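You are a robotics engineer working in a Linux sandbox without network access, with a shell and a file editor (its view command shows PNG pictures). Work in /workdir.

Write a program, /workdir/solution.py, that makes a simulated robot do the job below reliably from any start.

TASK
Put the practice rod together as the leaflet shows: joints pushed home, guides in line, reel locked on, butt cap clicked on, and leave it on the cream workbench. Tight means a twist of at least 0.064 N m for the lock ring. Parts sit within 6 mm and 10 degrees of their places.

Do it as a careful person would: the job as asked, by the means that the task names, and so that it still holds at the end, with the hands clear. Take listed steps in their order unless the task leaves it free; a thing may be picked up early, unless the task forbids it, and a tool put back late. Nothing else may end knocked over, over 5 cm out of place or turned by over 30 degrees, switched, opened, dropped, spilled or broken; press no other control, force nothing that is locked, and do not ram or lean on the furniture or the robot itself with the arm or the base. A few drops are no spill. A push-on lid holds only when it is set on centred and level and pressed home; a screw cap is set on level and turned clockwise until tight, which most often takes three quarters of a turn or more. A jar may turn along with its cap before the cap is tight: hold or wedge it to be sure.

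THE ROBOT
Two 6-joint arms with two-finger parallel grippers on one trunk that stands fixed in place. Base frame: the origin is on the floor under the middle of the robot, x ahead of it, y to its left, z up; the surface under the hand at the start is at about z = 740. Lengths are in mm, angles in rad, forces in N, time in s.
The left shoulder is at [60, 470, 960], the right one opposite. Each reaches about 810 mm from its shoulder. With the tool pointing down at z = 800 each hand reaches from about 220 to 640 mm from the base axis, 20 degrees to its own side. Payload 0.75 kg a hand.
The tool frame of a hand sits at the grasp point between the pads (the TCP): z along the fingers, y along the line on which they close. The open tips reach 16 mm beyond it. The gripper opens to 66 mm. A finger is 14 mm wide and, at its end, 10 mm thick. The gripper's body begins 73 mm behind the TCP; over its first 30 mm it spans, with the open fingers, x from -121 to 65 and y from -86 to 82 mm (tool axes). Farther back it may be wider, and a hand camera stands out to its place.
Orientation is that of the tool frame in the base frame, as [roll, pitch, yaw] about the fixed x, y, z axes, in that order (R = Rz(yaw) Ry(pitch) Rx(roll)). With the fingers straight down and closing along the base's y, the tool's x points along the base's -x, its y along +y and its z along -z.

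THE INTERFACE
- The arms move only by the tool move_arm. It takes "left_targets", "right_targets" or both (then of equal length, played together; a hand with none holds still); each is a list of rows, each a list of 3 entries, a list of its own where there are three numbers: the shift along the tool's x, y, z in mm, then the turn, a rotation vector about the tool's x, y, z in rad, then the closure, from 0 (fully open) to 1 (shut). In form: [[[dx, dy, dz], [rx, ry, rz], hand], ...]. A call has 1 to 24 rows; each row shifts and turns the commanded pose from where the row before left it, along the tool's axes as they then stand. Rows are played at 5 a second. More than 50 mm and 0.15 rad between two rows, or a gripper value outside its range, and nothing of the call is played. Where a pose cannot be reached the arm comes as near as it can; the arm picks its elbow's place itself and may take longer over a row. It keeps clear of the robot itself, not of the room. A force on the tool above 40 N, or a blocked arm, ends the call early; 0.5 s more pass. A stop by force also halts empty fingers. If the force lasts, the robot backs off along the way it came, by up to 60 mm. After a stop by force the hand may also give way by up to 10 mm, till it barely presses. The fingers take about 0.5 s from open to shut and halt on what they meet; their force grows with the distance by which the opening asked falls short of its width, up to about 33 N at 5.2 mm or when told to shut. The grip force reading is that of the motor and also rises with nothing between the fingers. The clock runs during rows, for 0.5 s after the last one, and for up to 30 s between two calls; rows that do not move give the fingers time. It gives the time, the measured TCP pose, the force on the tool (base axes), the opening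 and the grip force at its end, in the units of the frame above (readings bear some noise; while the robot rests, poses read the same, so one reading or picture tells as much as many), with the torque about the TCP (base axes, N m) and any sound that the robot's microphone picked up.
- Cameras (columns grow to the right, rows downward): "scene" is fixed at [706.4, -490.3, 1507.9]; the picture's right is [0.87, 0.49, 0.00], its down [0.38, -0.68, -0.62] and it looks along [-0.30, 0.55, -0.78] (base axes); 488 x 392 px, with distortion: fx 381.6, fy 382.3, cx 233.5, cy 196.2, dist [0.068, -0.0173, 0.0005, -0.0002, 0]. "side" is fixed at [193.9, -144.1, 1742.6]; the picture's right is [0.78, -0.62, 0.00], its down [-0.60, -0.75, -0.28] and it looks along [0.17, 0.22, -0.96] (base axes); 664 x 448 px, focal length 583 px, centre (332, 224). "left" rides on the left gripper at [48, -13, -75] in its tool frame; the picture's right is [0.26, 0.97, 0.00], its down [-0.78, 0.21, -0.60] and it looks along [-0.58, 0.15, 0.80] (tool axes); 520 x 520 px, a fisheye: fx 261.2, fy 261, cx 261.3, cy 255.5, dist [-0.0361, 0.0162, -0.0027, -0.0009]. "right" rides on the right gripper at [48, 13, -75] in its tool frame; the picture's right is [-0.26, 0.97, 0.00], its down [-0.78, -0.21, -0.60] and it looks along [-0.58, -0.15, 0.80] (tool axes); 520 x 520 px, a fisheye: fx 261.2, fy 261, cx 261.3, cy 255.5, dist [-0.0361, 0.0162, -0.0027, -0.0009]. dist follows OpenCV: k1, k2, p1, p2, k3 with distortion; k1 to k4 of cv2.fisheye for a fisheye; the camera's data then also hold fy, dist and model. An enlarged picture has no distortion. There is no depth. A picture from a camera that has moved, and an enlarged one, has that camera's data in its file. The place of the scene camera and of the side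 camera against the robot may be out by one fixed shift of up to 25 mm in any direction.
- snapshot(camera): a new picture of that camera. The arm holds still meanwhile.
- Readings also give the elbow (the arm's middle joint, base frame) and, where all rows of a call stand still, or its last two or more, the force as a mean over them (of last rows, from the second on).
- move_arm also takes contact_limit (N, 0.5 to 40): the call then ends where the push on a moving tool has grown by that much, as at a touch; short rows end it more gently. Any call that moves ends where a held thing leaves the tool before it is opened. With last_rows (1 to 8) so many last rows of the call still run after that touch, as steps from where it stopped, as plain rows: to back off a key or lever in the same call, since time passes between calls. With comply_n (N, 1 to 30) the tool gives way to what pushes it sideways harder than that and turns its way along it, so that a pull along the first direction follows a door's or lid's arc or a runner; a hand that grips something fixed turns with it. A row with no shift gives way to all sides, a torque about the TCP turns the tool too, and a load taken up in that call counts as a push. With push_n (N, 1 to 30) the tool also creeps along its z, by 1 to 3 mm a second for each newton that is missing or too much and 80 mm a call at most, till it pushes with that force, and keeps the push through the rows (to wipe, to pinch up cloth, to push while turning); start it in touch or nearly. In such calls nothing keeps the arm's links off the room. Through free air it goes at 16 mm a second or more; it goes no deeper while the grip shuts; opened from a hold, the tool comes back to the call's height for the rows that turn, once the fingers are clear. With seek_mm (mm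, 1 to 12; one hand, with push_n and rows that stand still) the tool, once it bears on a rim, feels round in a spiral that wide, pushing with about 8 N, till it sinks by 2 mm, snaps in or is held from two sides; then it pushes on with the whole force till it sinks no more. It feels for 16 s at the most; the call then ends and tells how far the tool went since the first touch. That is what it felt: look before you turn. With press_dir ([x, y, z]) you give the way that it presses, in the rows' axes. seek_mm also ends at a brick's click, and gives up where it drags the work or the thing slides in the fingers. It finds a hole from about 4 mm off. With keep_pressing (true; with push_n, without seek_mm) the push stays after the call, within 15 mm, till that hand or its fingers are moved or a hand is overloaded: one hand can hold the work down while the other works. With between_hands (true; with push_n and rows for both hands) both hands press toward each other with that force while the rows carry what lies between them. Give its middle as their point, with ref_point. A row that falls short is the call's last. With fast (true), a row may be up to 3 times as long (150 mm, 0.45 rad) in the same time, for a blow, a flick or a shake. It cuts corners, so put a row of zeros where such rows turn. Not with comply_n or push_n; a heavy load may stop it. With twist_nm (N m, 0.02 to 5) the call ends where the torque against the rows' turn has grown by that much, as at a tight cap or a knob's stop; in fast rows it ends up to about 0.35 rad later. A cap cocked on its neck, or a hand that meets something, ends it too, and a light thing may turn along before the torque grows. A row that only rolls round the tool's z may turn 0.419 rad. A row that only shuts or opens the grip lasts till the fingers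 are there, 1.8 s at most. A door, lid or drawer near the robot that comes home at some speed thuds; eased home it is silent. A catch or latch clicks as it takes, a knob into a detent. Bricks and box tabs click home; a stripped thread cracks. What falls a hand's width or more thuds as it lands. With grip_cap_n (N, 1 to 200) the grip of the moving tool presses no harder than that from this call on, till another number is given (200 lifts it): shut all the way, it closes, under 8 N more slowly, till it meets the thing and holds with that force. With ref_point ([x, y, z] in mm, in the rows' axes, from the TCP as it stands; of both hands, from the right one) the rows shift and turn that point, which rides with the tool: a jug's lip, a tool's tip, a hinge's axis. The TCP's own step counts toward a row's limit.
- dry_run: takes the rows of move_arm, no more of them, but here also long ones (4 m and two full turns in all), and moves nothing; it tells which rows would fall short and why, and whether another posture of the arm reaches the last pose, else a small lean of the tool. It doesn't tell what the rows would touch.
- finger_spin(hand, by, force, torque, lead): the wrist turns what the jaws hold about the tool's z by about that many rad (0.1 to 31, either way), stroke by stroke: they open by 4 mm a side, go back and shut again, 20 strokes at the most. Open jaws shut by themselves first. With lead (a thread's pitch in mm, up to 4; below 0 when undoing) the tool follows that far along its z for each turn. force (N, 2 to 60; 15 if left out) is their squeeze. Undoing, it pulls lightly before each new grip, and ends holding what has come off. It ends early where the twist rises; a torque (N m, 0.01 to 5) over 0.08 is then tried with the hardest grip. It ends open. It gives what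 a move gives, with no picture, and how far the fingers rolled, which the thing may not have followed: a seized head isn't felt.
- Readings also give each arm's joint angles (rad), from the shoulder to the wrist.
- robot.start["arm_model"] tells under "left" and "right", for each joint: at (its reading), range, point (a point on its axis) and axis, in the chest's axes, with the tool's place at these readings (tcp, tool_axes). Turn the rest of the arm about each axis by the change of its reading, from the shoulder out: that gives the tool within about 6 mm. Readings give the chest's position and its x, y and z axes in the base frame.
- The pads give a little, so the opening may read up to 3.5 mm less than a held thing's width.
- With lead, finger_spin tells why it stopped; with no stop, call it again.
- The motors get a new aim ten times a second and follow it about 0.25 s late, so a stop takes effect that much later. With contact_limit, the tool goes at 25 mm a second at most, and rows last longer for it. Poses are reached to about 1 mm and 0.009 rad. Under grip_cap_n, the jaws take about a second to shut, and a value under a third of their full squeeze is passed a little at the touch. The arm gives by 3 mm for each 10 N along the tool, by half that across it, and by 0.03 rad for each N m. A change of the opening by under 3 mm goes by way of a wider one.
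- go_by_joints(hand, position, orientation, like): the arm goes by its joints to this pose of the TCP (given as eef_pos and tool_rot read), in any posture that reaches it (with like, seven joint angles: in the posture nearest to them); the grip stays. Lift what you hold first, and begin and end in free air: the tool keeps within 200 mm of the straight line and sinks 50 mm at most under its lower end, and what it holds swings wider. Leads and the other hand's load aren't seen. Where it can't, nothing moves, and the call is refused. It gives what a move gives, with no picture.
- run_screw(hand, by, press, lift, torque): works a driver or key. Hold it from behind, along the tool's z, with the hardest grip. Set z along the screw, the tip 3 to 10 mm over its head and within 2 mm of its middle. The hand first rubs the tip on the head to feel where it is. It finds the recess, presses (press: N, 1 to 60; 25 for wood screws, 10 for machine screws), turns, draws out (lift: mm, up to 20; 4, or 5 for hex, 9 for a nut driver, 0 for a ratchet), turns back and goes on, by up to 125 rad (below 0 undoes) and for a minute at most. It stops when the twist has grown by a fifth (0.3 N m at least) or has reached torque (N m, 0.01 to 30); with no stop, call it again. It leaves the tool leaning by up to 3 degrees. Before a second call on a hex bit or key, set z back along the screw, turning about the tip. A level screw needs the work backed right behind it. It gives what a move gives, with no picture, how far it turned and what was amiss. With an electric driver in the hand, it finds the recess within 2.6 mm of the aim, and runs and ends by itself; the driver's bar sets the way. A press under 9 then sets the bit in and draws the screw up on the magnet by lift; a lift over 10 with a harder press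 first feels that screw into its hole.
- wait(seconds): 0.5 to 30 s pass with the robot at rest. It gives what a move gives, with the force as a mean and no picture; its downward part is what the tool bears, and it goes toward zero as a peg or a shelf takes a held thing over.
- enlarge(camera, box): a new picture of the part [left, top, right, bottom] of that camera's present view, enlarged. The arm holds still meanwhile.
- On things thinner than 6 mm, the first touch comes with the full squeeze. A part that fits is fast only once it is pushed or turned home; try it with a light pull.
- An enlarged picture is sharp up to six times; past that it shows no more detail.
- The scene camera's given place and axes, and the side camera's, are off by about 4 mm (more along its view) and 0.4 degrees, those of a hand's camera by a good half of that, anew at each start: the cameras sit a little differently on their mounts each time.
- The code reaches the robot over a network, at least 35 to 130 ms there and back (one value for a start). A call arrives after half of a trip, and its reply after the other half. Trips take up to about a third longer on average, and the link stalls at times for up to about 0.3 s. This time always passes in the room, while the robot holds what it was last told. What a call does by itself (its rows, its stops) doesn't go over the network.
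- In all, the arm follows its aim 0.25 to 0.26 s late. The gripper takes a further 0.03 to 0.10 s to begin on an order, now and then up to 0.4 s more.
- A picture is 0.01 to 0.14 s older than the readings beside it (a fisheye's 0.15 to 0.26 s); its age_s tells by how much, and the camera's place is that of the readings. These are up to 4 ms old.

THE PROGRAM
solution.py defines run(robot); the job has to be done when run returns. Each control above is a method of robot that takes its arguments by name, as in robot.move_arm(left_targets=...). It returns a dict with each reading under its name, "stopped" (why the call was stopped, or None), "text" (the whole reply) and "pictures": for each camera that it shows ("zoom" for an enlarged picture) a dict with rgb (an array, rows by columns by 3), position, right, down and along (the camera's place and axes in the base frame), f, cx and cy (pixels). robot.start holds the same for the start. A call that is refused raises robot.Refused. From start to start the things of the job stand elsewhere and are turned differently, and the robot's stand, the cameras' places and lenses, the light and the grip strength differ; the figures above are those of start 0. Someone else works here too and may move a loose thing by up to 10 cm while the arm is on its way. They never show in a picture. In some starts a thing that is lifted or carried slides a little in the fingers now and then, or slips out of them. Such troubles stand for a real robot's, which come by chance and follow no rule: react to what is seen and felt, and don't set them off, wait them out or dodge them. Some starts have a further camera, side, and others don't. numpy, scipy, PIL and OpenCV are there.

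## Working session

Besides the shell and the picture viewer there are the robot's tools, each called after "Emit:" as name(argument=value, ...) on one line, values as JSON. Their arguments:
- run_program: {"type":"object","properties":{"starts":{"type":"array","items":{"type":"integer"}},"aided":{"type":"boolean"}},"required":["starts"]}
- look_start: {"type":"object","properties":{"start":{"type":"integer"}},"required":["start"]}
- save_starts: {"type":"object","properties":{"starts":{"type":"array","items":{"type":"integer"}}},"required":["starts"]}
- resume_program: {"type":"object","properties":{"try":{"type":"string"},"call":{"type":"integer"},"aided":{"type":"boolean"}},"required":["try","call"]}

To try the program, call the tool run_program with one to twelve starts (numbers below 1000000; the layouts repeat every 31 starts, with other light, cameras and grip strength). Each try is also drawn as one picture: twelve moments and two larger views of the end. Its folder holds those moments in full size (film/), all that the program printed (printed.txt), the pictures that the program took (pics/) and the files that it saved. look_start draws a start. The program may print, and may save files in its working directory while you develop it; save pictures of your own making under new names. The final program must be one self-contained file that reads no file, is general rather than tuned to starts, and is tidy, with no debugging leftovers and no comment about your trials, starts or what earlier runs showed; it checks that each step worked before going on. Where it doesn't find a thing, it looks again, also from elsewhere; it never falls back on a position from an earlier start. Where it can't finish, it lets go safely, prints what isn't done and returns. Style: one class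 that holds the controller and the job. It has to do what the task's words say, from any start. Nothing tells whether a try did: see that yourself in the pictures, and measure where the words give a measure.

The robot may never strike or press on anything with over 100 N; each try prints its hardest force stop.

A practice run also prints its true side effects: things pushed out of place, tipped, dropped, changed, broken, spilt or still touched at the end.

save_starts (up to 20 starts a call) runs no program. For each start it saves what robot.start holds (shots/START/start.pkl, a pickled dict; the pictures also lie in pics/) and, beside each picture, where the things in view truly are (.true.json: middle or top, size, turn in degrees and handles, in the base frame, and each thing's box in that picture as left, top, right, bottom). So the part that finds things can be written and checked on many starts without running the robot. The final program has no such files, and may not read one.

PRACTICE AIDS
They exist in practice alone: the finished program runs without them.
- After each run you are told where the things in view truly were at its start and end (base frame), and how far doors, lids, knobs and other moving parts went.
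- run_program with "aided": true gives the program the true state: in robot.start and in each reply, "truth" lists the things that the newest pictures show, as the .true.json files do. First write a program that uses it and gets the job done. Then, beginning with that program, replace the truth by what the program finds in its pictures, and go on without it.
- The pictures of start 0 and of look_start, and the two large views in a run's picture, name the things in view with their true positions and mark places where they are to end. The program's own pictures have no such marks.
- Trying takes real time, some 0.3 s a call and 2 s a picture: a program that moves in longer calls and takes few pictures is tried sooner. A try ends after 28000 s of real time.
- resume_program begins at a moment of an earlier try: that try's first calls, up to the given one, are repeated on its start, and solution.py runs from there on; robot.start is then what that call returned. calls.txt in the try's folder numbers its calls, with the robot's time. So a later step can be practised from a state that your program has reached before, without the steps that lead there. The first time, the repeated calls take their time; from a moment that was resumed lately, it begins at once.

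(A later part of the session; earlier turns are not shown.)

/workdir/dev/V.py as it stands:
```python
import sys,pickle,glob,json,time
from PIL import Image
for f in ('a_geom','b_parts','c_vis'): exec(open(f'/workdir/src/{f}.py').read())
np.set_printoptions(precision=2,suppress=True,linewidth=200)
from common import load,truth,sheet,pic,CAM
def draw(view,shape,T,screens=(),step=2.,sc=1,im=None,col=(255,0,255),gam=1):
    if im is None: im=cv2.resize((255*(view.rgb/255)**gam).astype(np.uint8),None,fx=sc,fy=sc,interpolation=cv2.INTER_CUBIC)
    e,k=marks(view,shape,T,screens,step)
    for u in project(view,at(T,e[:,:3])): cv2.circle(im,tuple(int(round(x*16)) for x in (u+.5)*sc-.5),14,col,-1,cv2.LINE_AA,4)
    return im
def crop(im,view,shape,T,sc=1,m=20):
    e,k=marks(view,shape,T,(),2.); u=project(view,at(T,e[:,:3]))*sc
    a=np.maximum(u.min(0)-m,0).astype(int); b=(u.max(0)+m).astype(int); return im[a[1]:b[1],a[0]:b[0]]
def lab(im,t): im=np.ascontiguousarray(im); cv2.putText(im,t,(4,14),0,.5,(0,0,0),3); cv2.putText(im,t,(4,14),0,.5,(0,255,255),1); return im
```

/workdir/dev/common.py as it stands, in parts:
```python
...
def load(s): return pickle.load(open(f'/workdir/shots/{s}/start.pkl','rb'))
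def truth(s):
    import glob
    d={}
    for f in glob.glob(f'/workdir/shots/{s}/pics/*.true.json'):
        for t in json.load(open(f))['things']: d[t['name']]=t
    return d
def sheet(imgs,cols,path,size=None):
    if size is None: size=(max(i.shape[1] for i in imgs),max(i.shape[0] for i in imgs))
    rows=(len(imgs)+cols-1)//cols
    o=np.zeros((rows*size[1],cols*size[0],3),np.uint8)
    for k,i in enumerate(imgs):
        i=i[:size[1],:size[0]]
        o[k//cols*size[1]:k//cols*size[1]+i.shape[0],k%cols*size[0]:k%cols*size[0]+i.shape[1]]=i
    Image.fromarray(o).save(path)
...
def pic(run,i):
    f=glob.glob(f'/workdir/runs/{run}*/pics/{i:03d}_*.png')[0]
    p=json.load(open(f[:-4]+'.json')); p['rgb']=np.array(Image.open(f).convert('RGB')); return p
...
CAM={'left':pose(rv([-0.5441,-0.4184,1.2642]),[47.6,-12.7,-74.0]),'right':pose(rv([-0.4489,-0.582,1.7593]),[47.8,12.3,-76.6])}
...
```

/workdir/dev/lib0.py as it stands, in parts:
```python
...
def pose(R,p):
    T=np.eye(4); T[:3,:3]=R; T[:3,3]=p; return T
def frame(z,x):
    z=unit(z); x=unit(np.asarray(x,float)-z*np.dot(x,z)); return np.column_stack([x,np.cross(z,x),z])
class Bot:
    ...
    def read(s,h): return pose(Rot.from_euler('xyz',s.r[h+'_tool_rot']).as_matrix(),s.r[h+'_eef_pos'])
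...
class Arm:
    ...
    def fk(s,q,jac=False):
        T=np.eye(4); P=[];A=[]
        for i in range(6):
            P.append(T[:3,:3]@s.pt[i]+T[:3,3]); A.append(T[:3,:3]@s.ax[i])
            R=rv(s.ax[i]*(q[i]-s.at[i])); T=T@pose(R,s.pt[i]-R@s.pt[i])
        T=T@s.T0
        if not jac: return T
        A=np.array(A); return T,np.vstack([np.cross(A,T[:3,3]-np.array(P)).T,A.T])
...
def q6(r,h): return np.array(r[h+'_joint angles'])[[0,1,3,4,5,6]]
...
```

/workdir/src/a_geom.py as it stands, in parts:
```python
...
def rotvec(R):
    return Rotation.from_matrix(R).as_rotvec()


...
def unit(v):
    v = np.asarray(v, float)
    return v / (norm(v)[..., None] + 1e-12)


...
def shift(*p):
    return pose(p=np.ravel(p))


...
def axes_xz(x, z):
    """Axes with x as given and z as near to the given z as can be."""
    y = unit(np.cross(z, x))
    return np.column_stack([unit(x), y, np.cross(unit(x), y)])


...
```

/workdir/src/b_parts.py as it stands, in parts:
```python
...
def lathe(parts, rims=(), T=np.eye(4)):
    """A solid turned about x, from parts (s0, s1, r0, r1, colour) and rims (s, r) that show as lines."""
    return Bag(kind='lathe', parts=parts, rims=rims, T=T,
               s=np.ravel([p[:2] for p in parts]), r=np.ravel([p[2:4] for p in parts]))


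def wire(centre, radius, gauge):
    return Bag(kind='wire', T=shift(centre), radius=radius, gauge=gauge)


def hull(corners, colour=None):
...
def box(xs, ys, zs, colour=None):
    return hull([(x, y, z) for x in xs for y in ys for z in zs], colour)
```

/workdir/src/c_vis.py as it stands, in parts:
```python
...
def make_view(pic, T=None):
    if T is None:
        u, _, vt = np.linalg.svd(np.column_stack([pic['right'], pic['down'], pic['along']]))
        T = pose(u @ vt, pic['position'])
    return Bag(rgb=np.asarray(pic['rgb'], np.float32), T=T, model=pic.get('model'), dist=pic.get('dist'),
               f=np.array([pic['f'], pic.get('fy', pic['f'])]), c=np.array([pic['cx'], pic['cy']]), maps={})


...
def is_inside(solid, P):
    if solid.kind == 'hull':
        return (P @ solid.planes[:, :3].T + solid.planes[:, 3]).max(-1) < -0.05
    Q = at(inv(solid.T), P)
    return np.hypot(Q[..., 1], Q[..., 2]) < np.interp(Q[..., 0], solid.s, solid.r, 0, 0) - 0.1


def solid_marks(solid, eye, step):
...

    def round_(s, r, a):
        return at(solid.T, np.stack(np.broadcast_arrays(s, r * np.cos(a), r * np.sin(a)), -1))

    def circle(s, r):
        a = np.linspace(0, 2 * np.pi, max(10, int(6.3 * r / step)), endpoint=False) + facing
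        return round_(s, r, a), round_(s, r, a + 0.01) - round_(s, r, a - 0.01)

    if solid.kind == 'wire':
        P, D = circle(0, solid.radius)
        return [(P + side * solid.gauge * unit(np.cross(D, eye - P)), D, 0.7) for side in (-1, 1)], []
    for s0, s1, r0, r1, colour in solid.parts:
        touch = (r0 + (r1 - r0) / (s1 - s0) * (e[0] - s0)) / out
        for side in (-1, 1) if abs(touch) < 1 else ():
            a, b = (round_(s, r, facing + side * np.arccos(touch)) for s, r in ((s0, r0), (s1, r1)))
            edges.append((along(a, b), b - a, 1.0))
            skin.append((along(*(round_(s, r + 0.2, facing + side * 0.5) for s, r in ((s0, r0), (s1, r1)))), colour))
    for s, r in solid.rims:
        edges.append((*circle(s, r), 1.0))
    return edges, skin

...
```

View /workdir/v/s1.png

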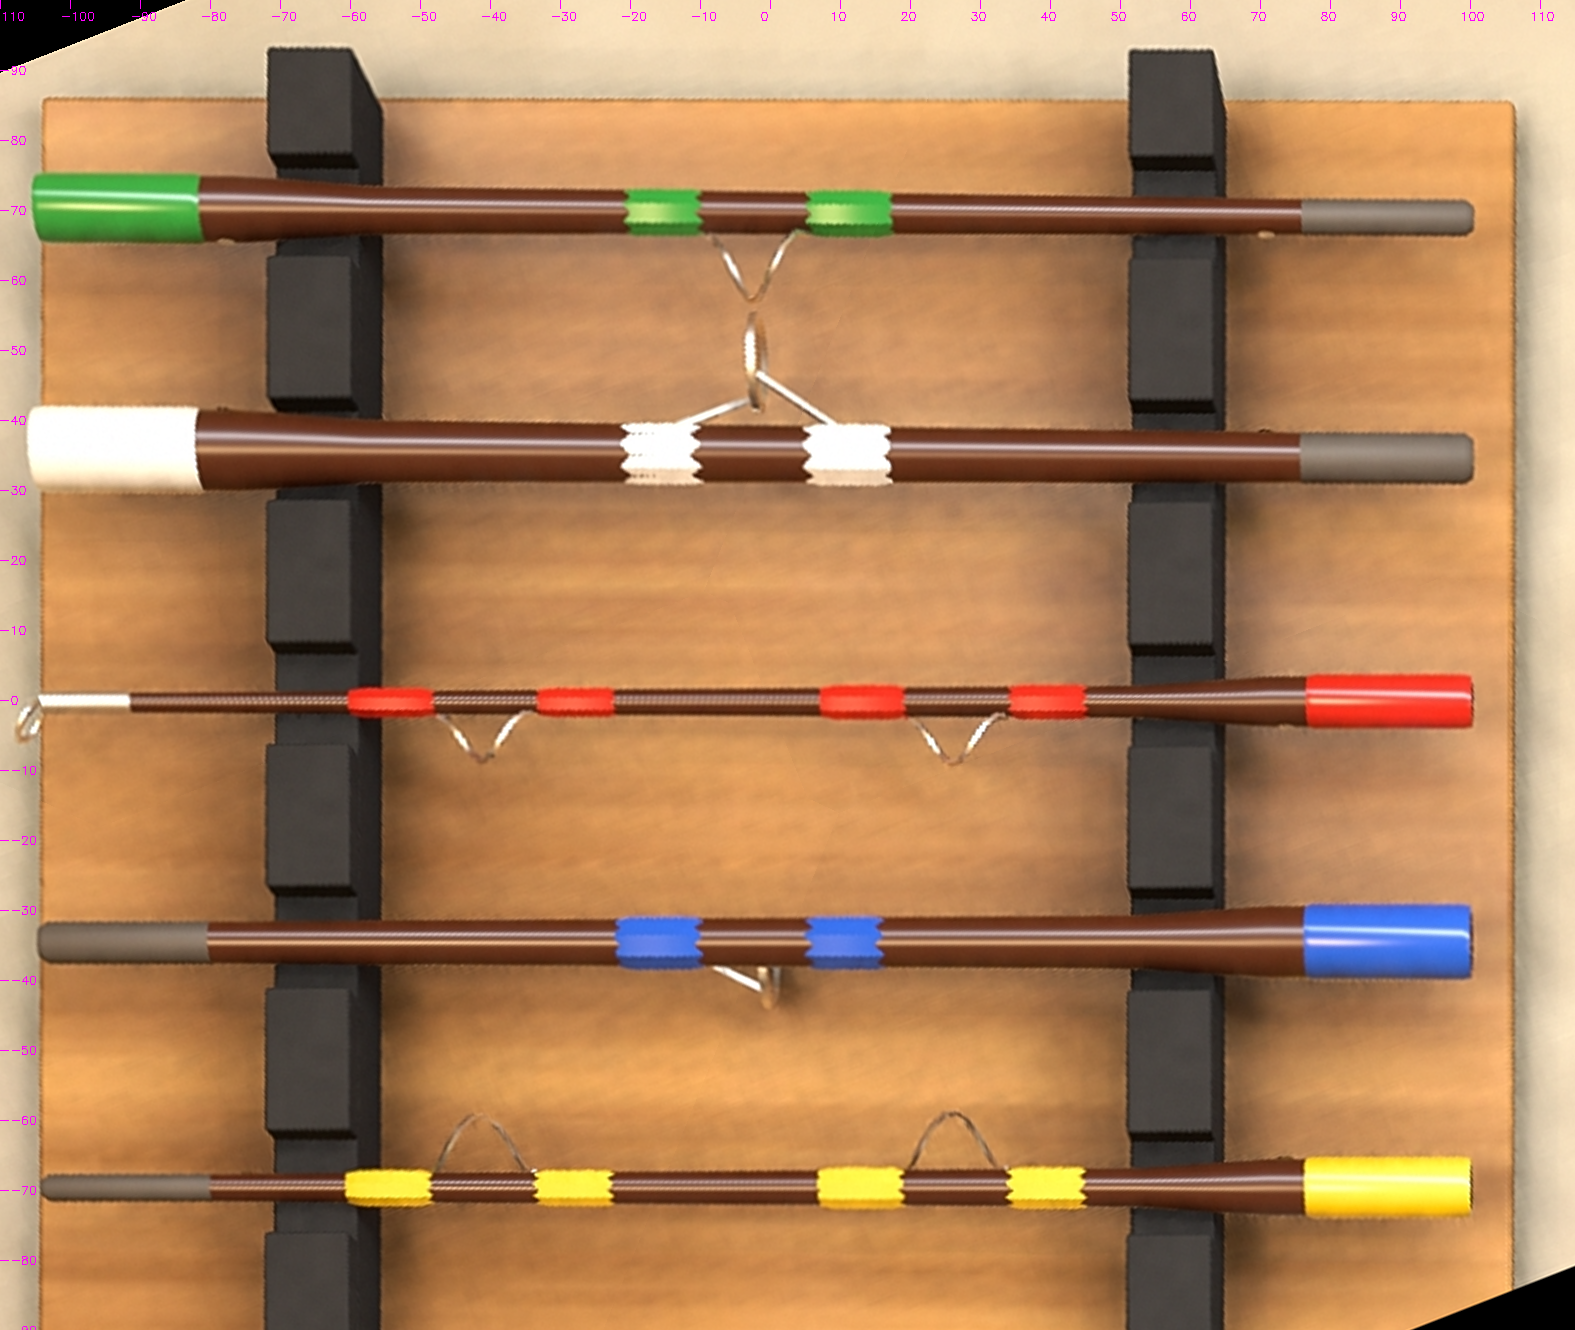

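```bash
cd /workdir/dev && python3 -c "
from V import *
for s in range(0,31,2):
    st=load(s); p=st['pictures']['scene']; q=st['pictures'].get('side')
    print(s,np.array(p['position']).round(),np.array(p['along']),p['f'],p['rgb'].shape[:2],p.get('dist'),'|',np.array(q['position']).round(),np.array(q['along']),q['f'], np.round(st['chest position']))
"; sed -n 1,200p ../runs/010_start3/calls.txt | head -5
```

```text
0 [ 706. -490. 1508.] [-0.3   0.55 -0.78] 381.6 (392, 488) [ 0.07 -0.02  0.   -0.    0.  ] | [ 194. -144. 1743.] [ 0.17  0.22 -0.96] 583.3 [ -0.   1. 961.]
2 [ 173. -697. 1401.] [ 0.37  0.72 -0.58] 533.9 (392, 488) [ 0.07 -0.02  0.   -0.    0.  ] | [ 331. -138. 1773.] [ 0.12  0.22 -0.97] 544.3 [ -0.   1. 960.]
4 [ 695. -488. 1496.] [-0.32  0.56 -0.76] 383.2 (392, 488) [ 0.07 -0.02  0.   -0.    0.  ] | [ 207. -210. 1747.] [ 0.15  0.33 -0.93] 554.5 [ -1.   0. 959.]
6 [ 282. -611. 1539.] [ 0.11  0.68 -0.72] 449.9 (392, 488) [ 0.07 -0.02  0.   -0.    0.  ] | [ 236.   43. 1821.] [ 0.15 -0.01 -0.99] 441.2 [ -1.  -0. 959.]
8 [ 400. -752. 1460.] [ 0.1   0.73 -0.67] 465.4 (392, 488) [ 0.07 -0.02  0.   -0.    0.  ] | [  74. -199. 2109.] [ 0.27  0.1  -0.96] 615.4 [  0.   0. 960.]
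10 [ 499. -736. 1382.] [-0.09  0.76 -0.64] 417.2 (392, 488) [ 0.07 -0.02  0.   -0.    0.  ] | [  26.   -2. 1754.] [ 0.31  0.02 -0.95] 496.2 [  1.   0. 959.]
12 [  74. -827. 1638.] [ 0.27  0.75 -0.6 ] 533.9 (392, 488) [ 0.07 -0.02  0.   -0.    0.  ] | [ 224.   45. 1749.] [ 0.23  0.02 -0.97] 460.4 [ -1.  -0. 960.]
14 [ 503. -831. 1704.] [-0.13  0.71 -0.7 ] 533.9 (392, 488) [ 0.07 -0.02  0.   -0.    0.  ] | [ -56.  137. 2070.] [ 0.3  -0.01 -0.95] 615.4 [ -0.   1. 960.]
16 [ 749. -575. 1454.] [-0.29  0.64 -0.71] 376.1 (392, 488) [ 0.07 -0.02  0.   -0.    0.  ] | [ 272.  120. 1766.] [ 0.2  -0.05 -0.98] 321.0 [ -1.  -0. 961.]
18 [ 273.  724. 1382.] [ 0.1  -0.74 -0.66] 413.0 (392, 488) [ 0.07 -0.02  0.   -0.    0.  ] | [ 283.   34. 1756.] [ 0.07  0.01 -1.  ] 403.5 [  0.   1. 961.]
20 [ 153.  775. 1371.] [ 0.34 -0.71 -0.62] 481.8 (392, 488) [ 0.07 -0.02  0.   -0.    0.  ] | [ 319.  233. 1783.] [ 0.15 -0.09 -0.98] 489.1 [ -0.   1. 960.]
22 [ 275. -790. 1435.] [ 0.11  0.72 -0.68] 430.7 (392, 488) [ 0.07 -0.02  0.   -0.    0.  ] | [   9. -336. 2050.] [ 0.27  0.22 -0.94] 615.4 [  0.  -0. 959.]
24 [ 201. -903. 1741.] [ 0.09  0.72 -0.69] 533.9 (392, 488) [ 0.07 -0.02  0.   -0.    0.  ] | [ -23.  165. 1733.] [ 0.37 -0.06 -0.93] 502.6 [ -1.   0. 960.]
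26 [ 266. -696. 1425.] [ 0.29  0.7  -0.65] 433.8 (392, 488) [ 0.07 -0.02  0.   -0.    0.  ] | [ 139.  -22. 1750.] [ 0.28  0.02 -0.96] 530.4 [  0.   1. 960.]
28 [ 667. -629. 1515.] [-0.16  0.63 -0.76] 385.7 (392, 488) [ 0.07 -0.02  0.   -0.    0.  ] | [ 250. -288. 1774.] [ 0.13  0.33 -0.94] 530.5 [  0.   0. 960.]
30 [-172. -435. 1401.] [ 0.61  0.57 -0.56] 421.6 (392, 488) [ 0.07 -0.02  0.   -0.    0.  ] | [  50. -254. 2047.] [ 0.28  0.29 -0.91] 615.4 [ -0.   1. 959.]
1 5.2 s move_arm
2 10.6 s move_arm
3 15.4 s move_arm
4 15.5 s snapshot
5 15.6 s enlarge
```

```bash
cd /workdir/src && python3 - <<'EOF'
s=open('b_parts.py').read()
s=s.replace('''def wire(centre, radius, gauge):
    return Bag(kind='wire', T=shift(centre), radius=radius, gauge=gauge)
''','''def wire(points, gauge):
    return Bag(kind='wire', points=np.array(points, float), gauge=gauge)
''')
s+='''

def fingers(width):
    """Both fingers in the tool's frame."""
    corners = [(5.14, 0, 16.2), (4.67, 2.4, 16.2), (26.1, 5.6, -45), (17.6, 26.5, -45)]
    return [hull([(3.3 + k * x, side * (width / 2 + y), z) for x, y, z in corners for k in (-1, 1)], 'black')
            for side in (-1, 1)]


# A rod part's frame: origin at its thin end, x toward the butt, z toward the guides.
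# Radii of spigot, blank (thin and thick end) and ferrule; places and height of the guides.
SECTIONS = {
    'red': Bag(spigot=1.0, blank=(1.3, 2.0), ferrule=3.65, guides=(60, 126), height=7.0),
    'yellow': Bag(spigot=1.85, blank=(1.9, 2.7), ferrule=4.2, guides=(60, 126), height=8.3),
    'green': Bag(spigot=2.4, blank=(2.5, 3.3), ferrule=4.7, guides=(100,), height=9.6),
    'blue': Bag(spigot=2.9, blank=(3.0, 3.75), ferrule=5.2, guides=(100,), height=13.5),
    'white': Bag(spigot=3.45, blank=(3.5, 4.2), ferrule=5.8, guides=(100,), height=15.0),
}
SPIGOT, LENGTH = 24.0, 200.0
PITCH = LENGTH - SPIGOT


def blank_radius(name, s):
    k = SECTIONS[name]
    return float(np.interp(s, (SPIGOT, 150, 176.5), (*k.blank, k.ferrule)))


def section(name):
    k = SECTIONS[name]
    start = 13 if name == 'red' else SPIGOT
    parts = [(0, start, k.spigot, k.spigot, None if name == 'red' else 'grey')]
    rims = [(0, 0.8 * k.spigot), (start, k.spigot), (176.5, k.ferrule), (LENGTH, k.ferrule)]
    cuts = [start, *[g + d for g in k.guides for d in (-18.7, -7.5, 7.5, 17.5)], 150, 176.5]
    for i, (a, b) in enumerate(zip(cuts, cuts[1:])):
        wrapped = i % 2 and b < 150
        parts.append((a, b, *[blank_radius(name, s) + 0.2 * wrapped for s in (a, b)], name if wrapped else 'brown'))
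    parts.append((176.5, LENGTH, k.ferrule, k.ferrule, name))
    shape, a = [lathe(parts, rims)], np.linspace(-np.pi, np.pi, 17)
    for g in k.guides:
        snake = k.height < 10
        r = (k.height - (0 if snake else 2.3)) / 2
        z = blank_radius(name, g) + k.height - r + r * np.cos(a)
        shape.append(wire(np.column_stack([g + snake * 2.1 * a, HAND * r * np.sin(a), z]), 0.3 if snake else 0.7))
    return shape


def butt():
    cork = [(55.6, 8.1), (65, 9.6), (90, 11.8), (110, 13.0), (130, 13.2), (155, 12.4), (166, 12.6), (180.3, 13.8)]
    parts = [(0, 24, 4.0, 4.0, 'grey'), (24, 51.7, 4.1, 4.3, 'brown'), (51.7, 55.6, 5.8, 5.8, None),
             *[(a, b, ra, rb, 'cork') for (a, ra), (b, rb) in zip(cork, cork[1:])],
             (180.3, 185.2, 10.3, 10.3, None), (185.2, 246.5, 8.6, 8.6, 'brown'),
             (246.5, 266, 8.8, 8.8, None), (266, 277, 6.3, 6.3, None)]
    rims = [(0, 3.2), (24, 4.0), (51.7, 4.3), (55.6, 8.1), (180.3, 13.8), (185.2, 8.6), (246.5, 8.6),
            (266, 8.6), (277, 5.8)]
    return [lathe(parts, rims), box((180.3, 189.5), (-7.5, 7.5), (6, 14))]


HAND = 1
'''
open('b_parts.py','w').write(s)
s=open('c_vis.py').read()
s=s.replace('''    if solid.kind == 'wire':
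        P, D = circle(0, solid.radius)
        return [(P + side * solid.gauge * unit(np.cross(D, eye - P)), D, 0.7) for side in (-1, 1)], []
''','')
s=s.replace('''    if solid.kind == 'hull':
        for a, b, planes''','''    if solid.kind == 'wire':
        P, D = (solid.points[1:] + solid.points[:-1]) / 2, np.diff(solid.points, axis=0)
        return [(P + side * solid.gauge * unit(np.cross(D, eye - P)), D, 0.5) for side in (-1, 1)], []
    if solid.kind == 'hull':
        for a, b, planes''')
open('c_vis.py','w').write(s)
EOF
cd /workdir/dev && cat e3.py 2>/dev/null | head -40; python3 -c "
import pickle
L=pickle.load(open('../runs/007_start0/log.pkl','rb')); print(type(L),len(L)); print(L[0] if not isinstance(L[0],tuple) else [ (type(x), list(x.keys()) if isinstance(x,dict) else x) for x in L[0]])
"; ls ../runs/007_start0/pics | head -50 | tr '\n' ' '; ls ../runs/009_start0 ../runs/008_start0
```

```text
import pickle
def run(robot):
    b=Bot(robot); log=[]
    def rec(tag): log.append((tag,{k:v for k,v in b.r.items() if k not in('pictures','text')},{h:T.copy() for h,T in b.cmd.items()}))
    T={t['name']:t for t in robot.start['truth']}
    a=np.radians(T['section rest']['yaw']); u=np.array([np.cos(a),np.sin(a),0]); v=np.array([-u[1],u[0],0]); c=np.array(T['section rest']['centre'])+[0,0,10.]
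    Z=np.array([0,0,1.]); rec('start')
    A=Arm(robot.start['arm_model']['left'])
    b.move({'right':pose(frame(-Z,[-1,0,0]),[330,-400,980])}); rec('m')
    views=[(0,0,0,90),(0,0,0,45),(.5,0,0,60),(1.2,0,0,60),(1.2,.3,0,60),(1.2,.3,.5,80),(1.2,.6,0,120),(0,.5,0,90),(0,0,-.4,90),(-.7,0,0,70),(-1.3,0,0,70),(-1.3,.3,0,70),(-1.3,.3,.4,110),(0,.6,0,200),(0,0,0,90)]
    for yaw,t1,t2,h in views:
        R=Rz(yaw)@frame(-Z,[-1,0,0])@Ry(t1)@Rx(t2)
        d=R@np.array([-.58,.15,.8]); cam=c+d*(h+75)/d[2]
        b.move({'left':pose(R,cam-R@np.array([48,-13,-75.]))},hold=3); rec('view')
        robot.snapshot(camera='left')
    R=frame(-Z,[0,-1,0])@Ry(.2)
    b.move({'left':pose(R,[350,70,930])},hold=3); rec('m')
    q=A.ik(b.read('left'),q6(b.r,'left'))
    b.move({'left':A.fk(q)},hold=2); rec('centre')
    for j in (3,4,5):
        for d in [1]*10+[-1]*14+[1]*4:
            q[j]+=d*.002; b.move({'left':A.fk(q)}); rec('j%d'%j)
    pickle.dump(log,open('log.pkl','wb'))
<class 'list'> 103
[(<class 'str'>, 'start'), (<class 'dict'>, ['stopped', 'clock', 'left_eef_pos', 'left_tool_rot', 'left_force', 'left_moment', 'left_width', 'left_grasp_force', 'left_joint angles', 'left_elbow', 'right_eef_pos', 'right_tool_rot', 'right_force', 'right_moment', 'right_width', 'right_grasp_force', 'right_joint angles', 'right_elbow', 'chest position', 'chest axes', 'truth', 'arm_model']), (<class 'dict'>, ['left', 'right'])]
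000_left.json 000_left.png 000_right.json 000_right.png 000_scene.json 000_scene.png 000_side.json 000_side.png 003_left.json 003_left.png 006_left.json 006_left.png 008_left.json 008_left.png 010_left.json 010_left.png 013_left.json 013_left.png 015_left.json 015_left.png 018_left.json 018_left.png 020_left.json 020_left.png 023_left.json 023_left.png 025_left.json 025_left.png 028_left.json 028_left.png 030_left.json 030_left.png 032_left.json 032_left.png 035_left.json 035_left.png 037_left.json 037_left.png ../runs/008_start0:
calls.txt
film
film.png
pics
printed.txt
solution.py

../runs/009_start0:
calls.txt
film
film.png
log.pkl
pics
printed.txt
solution.py
```

```bash
cd /workdir/dev && cat >> V.py <<'EOF'
import lib0
MOUNT={'left':pose(CAM['left'][:3,:3],[48,-13,-75.3]),'right':pose(CAM['right'][:3,:3],[48,13,-75.3])}
def calib(pics,h,w=66.):
    r=fit([make_view(p,MOUNT[h]) for p in pics],fingers(w),np.eye(4),shift(MOUNT[h][:3,3]),(2.5,1.8,2.8,.2,.2,.2))
    return inv(r.T)@MOUNT[h],r
# rest frame -> section pose
SLOT={'yellow':(-68,1,'R'),'blue':(-34,1,'D'),'red':(0,1,'L'),'white':(34,-1,'L'),'green':(68,-1,'R')}
def slot(n):
    v,d,g=SLOT[n]; x=X*d; left=np.cross(Z,-x); z={'L':left,'R':-left,'D':-Z}[g]
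    return pose(axes_xz(x,z),[-100*d,v,0])
def moved(shape,T):
    out=[]
    for s in shape:
        if s.kind=='lathe': out.append(lathe(s.parts,s.rims,T@s.T))
        elif s.kind=='wire': out.append(wire(at(T,s.points),s.gauge))
    return out
def restT(t): return pose(rot(Z*np.radians(t['yaw'])),[*t['centre'][:2],764])
EOF
cat > t4.py <<'EOF'
from V import *
ALL=sum([moved(section(n),slot(n)) for n in SLOT],[])
OUT={}
ims=[]
for s in (0,4):
    L=pickle.load(open(f'../runs/007_start{s}/log.pkl','rb')); A=lib0.Arm(L[0][1]['arm_model']['left'])
    fs=sorted(glob.glob(f'../runs/007_start{s}/pics/*_left.png')); P=[pic(f'007_start{s}',int(f.split('/')[-1][:3])) for f in fs]
    t=time.time(); M,r=calib(P[:1],'left'); print(M[:3,3],r.edges,r.doubt,time.time()-t)
    R0=restT(truth(s)['section rest']); Q=[lib0.q6(x[1],'left') for x in L if x[0]=='view']; OUT[s]=(A,R0,[])
    for q,p in zip(Q,P[1:]):
        F=A.fk(q); v=make_view(p,F@M); t=time.time(); scr=[(F,fingers(66))]
        r=fit([v],ALL,R0,R0,(12,12,10,4,4,4),scr)
        r=fit([v],ALL,r.T,r.T,(3,3,3,2,2,2),scr)
        Tt=R0@inv(r.T)@F; OUT[s][2].append((q,Tt,r.edges,r.doubt))
        print('%.2f %.2f %.2f %d'%(r.edges,r.lines,r.colour,r.count),r.doubt,'dp',Tt[:3,3]-F[:3,3],'dr',rotvec(Tt[:3,:3]@F[:3,:3].T)/DEG,'%.1fs'%(time.time()-t))
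        if len(ims)<12 and len(OUT[s][2])%2: ims.append(draw(v,ALL,r.T,scr,step=4))
pickle.dump(OUT,open('/tmp/kin.pkl','wb'))
sheet(ims,4,'../v/s1.png')
EOF
python3 t4.py
```

```text
[ 44.23 -16.55 -78.31] 0.21826137804741302 [0.2  0.33 0.44 0.16 0.17 0.19] 0.10579133033752441
0.68 0.32 0.37 1218 [0.1  0.1  0.17 0.1  0.1  0.06] dp [ -1.17   8.12 -10.48] dr [-0.32 -2.    0.82] 1.8s
0.68 0.34 0.45 1118 [0.08 0.04 0.08 0.07 0.07 0.04] dp [ 0.15  6.5  -8.79] dr [-0.09 -1.38  1.32] 2.2s
0.72 0.35 0.46 1159 [0.07 0.05 0.1  0.07 0.07 0.04] dp [-3.33  5.85 -8.98] dr [-0.32 -1.64  1.03] 2.4s
0.69 0.33 0.54 1159 [0.06 0.03 0.09 0.09 0.07 0.03] dp [-4.6   2.01 -9.12] dr [ 0.26 -1.15  1.57] 2.5s
0.73 0.39 0.63 1014 [0.07 0.03 0.05 0.07 0.06 0.02] dp [ -7.17   1.47 -10.95] dr [ 0.93 -0.23  1.58] 2.3s
0.77 0.39 0.59 1108 [0.08 0.04 0.09 0.08 0.08 0.04] dp [-5.63 -3.   -9.69] dr [-1.21 -0.23  0.53] 2.4s
0.69 0.33 0.58 1231 [0.09 0.03 0.09 0.13 0.11 0.03] dp [ -9.31  -0.72 -11.38] dr [1.51 0.34 1.57] 2.6s
0.68 0.32 0.47 1191 [0.09 0.03 0.08 0.09 0.08 0.03] dp [ -4.07   7.23 -10.08] dr [ 1.77 -1.24  1.71] 2.2s
0.74 0.34 0.39 1225 [0.09 0.18 0.17 0.07 0.1  0.1 ] dp [-1.77 12.69 -4.82] dr [-1.   -3.01 -0.25] 1.8s
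0.74 0.37 0.55 1139 [0.07 0.04 0.1  0.09 0.06 0.03] dp [  3.1    4.6  -10.53] dr [ 0.24 -1.64  1.35] 1.7s
0.80 0.40 0.62 1175 [0.05 0.03 0.06 0.09 0.06 0.02] dp [ 4.82  0.97 -9.84] dr [ 0.47 -1.4   1.57] 2.1s
0.79 0.42 0.63 1131 [0.07 0.03 0.07 0.09 0.06 0.02] dp [ 5.91  3.4  -8.5 ] dr [ 0.62 -2.09  1.55] 1.6s
0.82 0.38 0.59 1233 [0.08 0.03 0.11 0.11 0.08 0.03] dp [  2.26   3.29 -12.08] dr [ 2.36 -1.33  1.69] 1.6s
0.80 0.29 0.49 1234 [0.11 0.04 0.19 0.22 0.18 0.04] dp [ -4.86   7.   -10.85] dr [ 1.83 -1.51  2.18] 2.0s
0.67 0.32 0.38 1194 [0.09 0.1  0.16 0.09 0.09 0.06] dp [-1.08  7.94 -9.89] dr [-0.44 -2.1   0.71] 2.3s
[ 44.8  -18.47 -75.38] 0.2988922024965307 [0.19 0.31 0.33 0.15 0.16 0.13] 0.15637946128845215
0.73 0.31 0.42 1231 [0.08 0.08 0.16 0.09 0.1  0.05] dp [-2.15 14.55  2.01] dr [ 0.04  2.21 -0.58] 2.1s
0.65 0.33 0.42 1160 [0.07 0.04 0.08 0.07 0.08 0.03] dp [-2.68 11.5   1.6 ] dr [ 0.32  2.24 -0.29] 2.3s
0.70 0.33 0.53 1190 [0.06 0.03 0.09 0.09 0.08 0.03] dp [-4.67  7.94  1.59] dr [ 0.78  2.4  -0.06] 2.2s
0.77 0.35 0.57 1202 [0.07 0.03 0.07 0.09 0.06 0.02] dp [-5.71  2.38  1.39] dr [1.11 2.29 0.23] 1.7s
0.76 0.38 0.59 1133 [0.07 0.03 0.07 0.09 0.06 0.02] dp [-7.38  0.02  2.78] dr [-0.01  2.14 -0.33] 1.8s
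0.76 0.37 0.54 1205 [0.07 0.03 0.09 0.09 0.07 0.03] dp [-6.27 -4.9  -1.15] dr [-1.56  2.25 -1.11] 2.3s
0.81 0.36 0.54 1232 [0.09 0.03 0.11 0.13 0.1  0.03] dp [-6.23 -0.72  5.14] dr [-0.18  2.21 -0.88] 2.3s
0.68 0.31 0.49 1226 [0.08 0.03 0.08 0.11 0.09 0.03] dp [-0.36 10.21  6.41] dr [ 0.36  2.38 -0.18] 2.3s
0.77 0.31 0.48 1256 [0.14 0.12 0.19 0.1  0.09 0.05] dp [-0.51 12.83  8.43] dr [ 1.06  1.54 -0.07] 2.3s
0.66 0.31 0.34 1166 [0.09 0.08 0.15 0.09 0.09 0.06] dp [ 2.36 13.44  0.04] dr [-0.29  2.01 -0.62] 2.1s
0.71 0.35 0.48 1214 [0.07 0.04 0.12 0.1  0.08 0.03] dp [ 6.19  9.05 -0.28] dr [-0.13  2.12 -0.04] 1.8s
0.74 0.35 0.52 1165 [0.08 0.03 0.1  0.1  0.08 0.03] dp [ 8.   10.14  3.69] dr [0.47 1.67 0.25] 1.7s
0.79 0.34 0.53 1223 [0.08 0.03 0.1  0.13 0.09 0.02] dp [6.77 7.46 2.5 ] dr [0.52 1.61 0.21] 1.8s
0.78 0.28 0.50 1233 [0.11 0.04 0.16 0.22 0.17 0.03] dp [-0.29 10.08  6.63] dr [ 0.56  1.87 -0.43] 1.8s
0.72 0.31 0.42 1227 [0.09 0.08 0.15 0.09 0.09 0.05] dp [-2.22 14.29  3.03] dr [-0.04  2.47 -0.48] 2.3s
```

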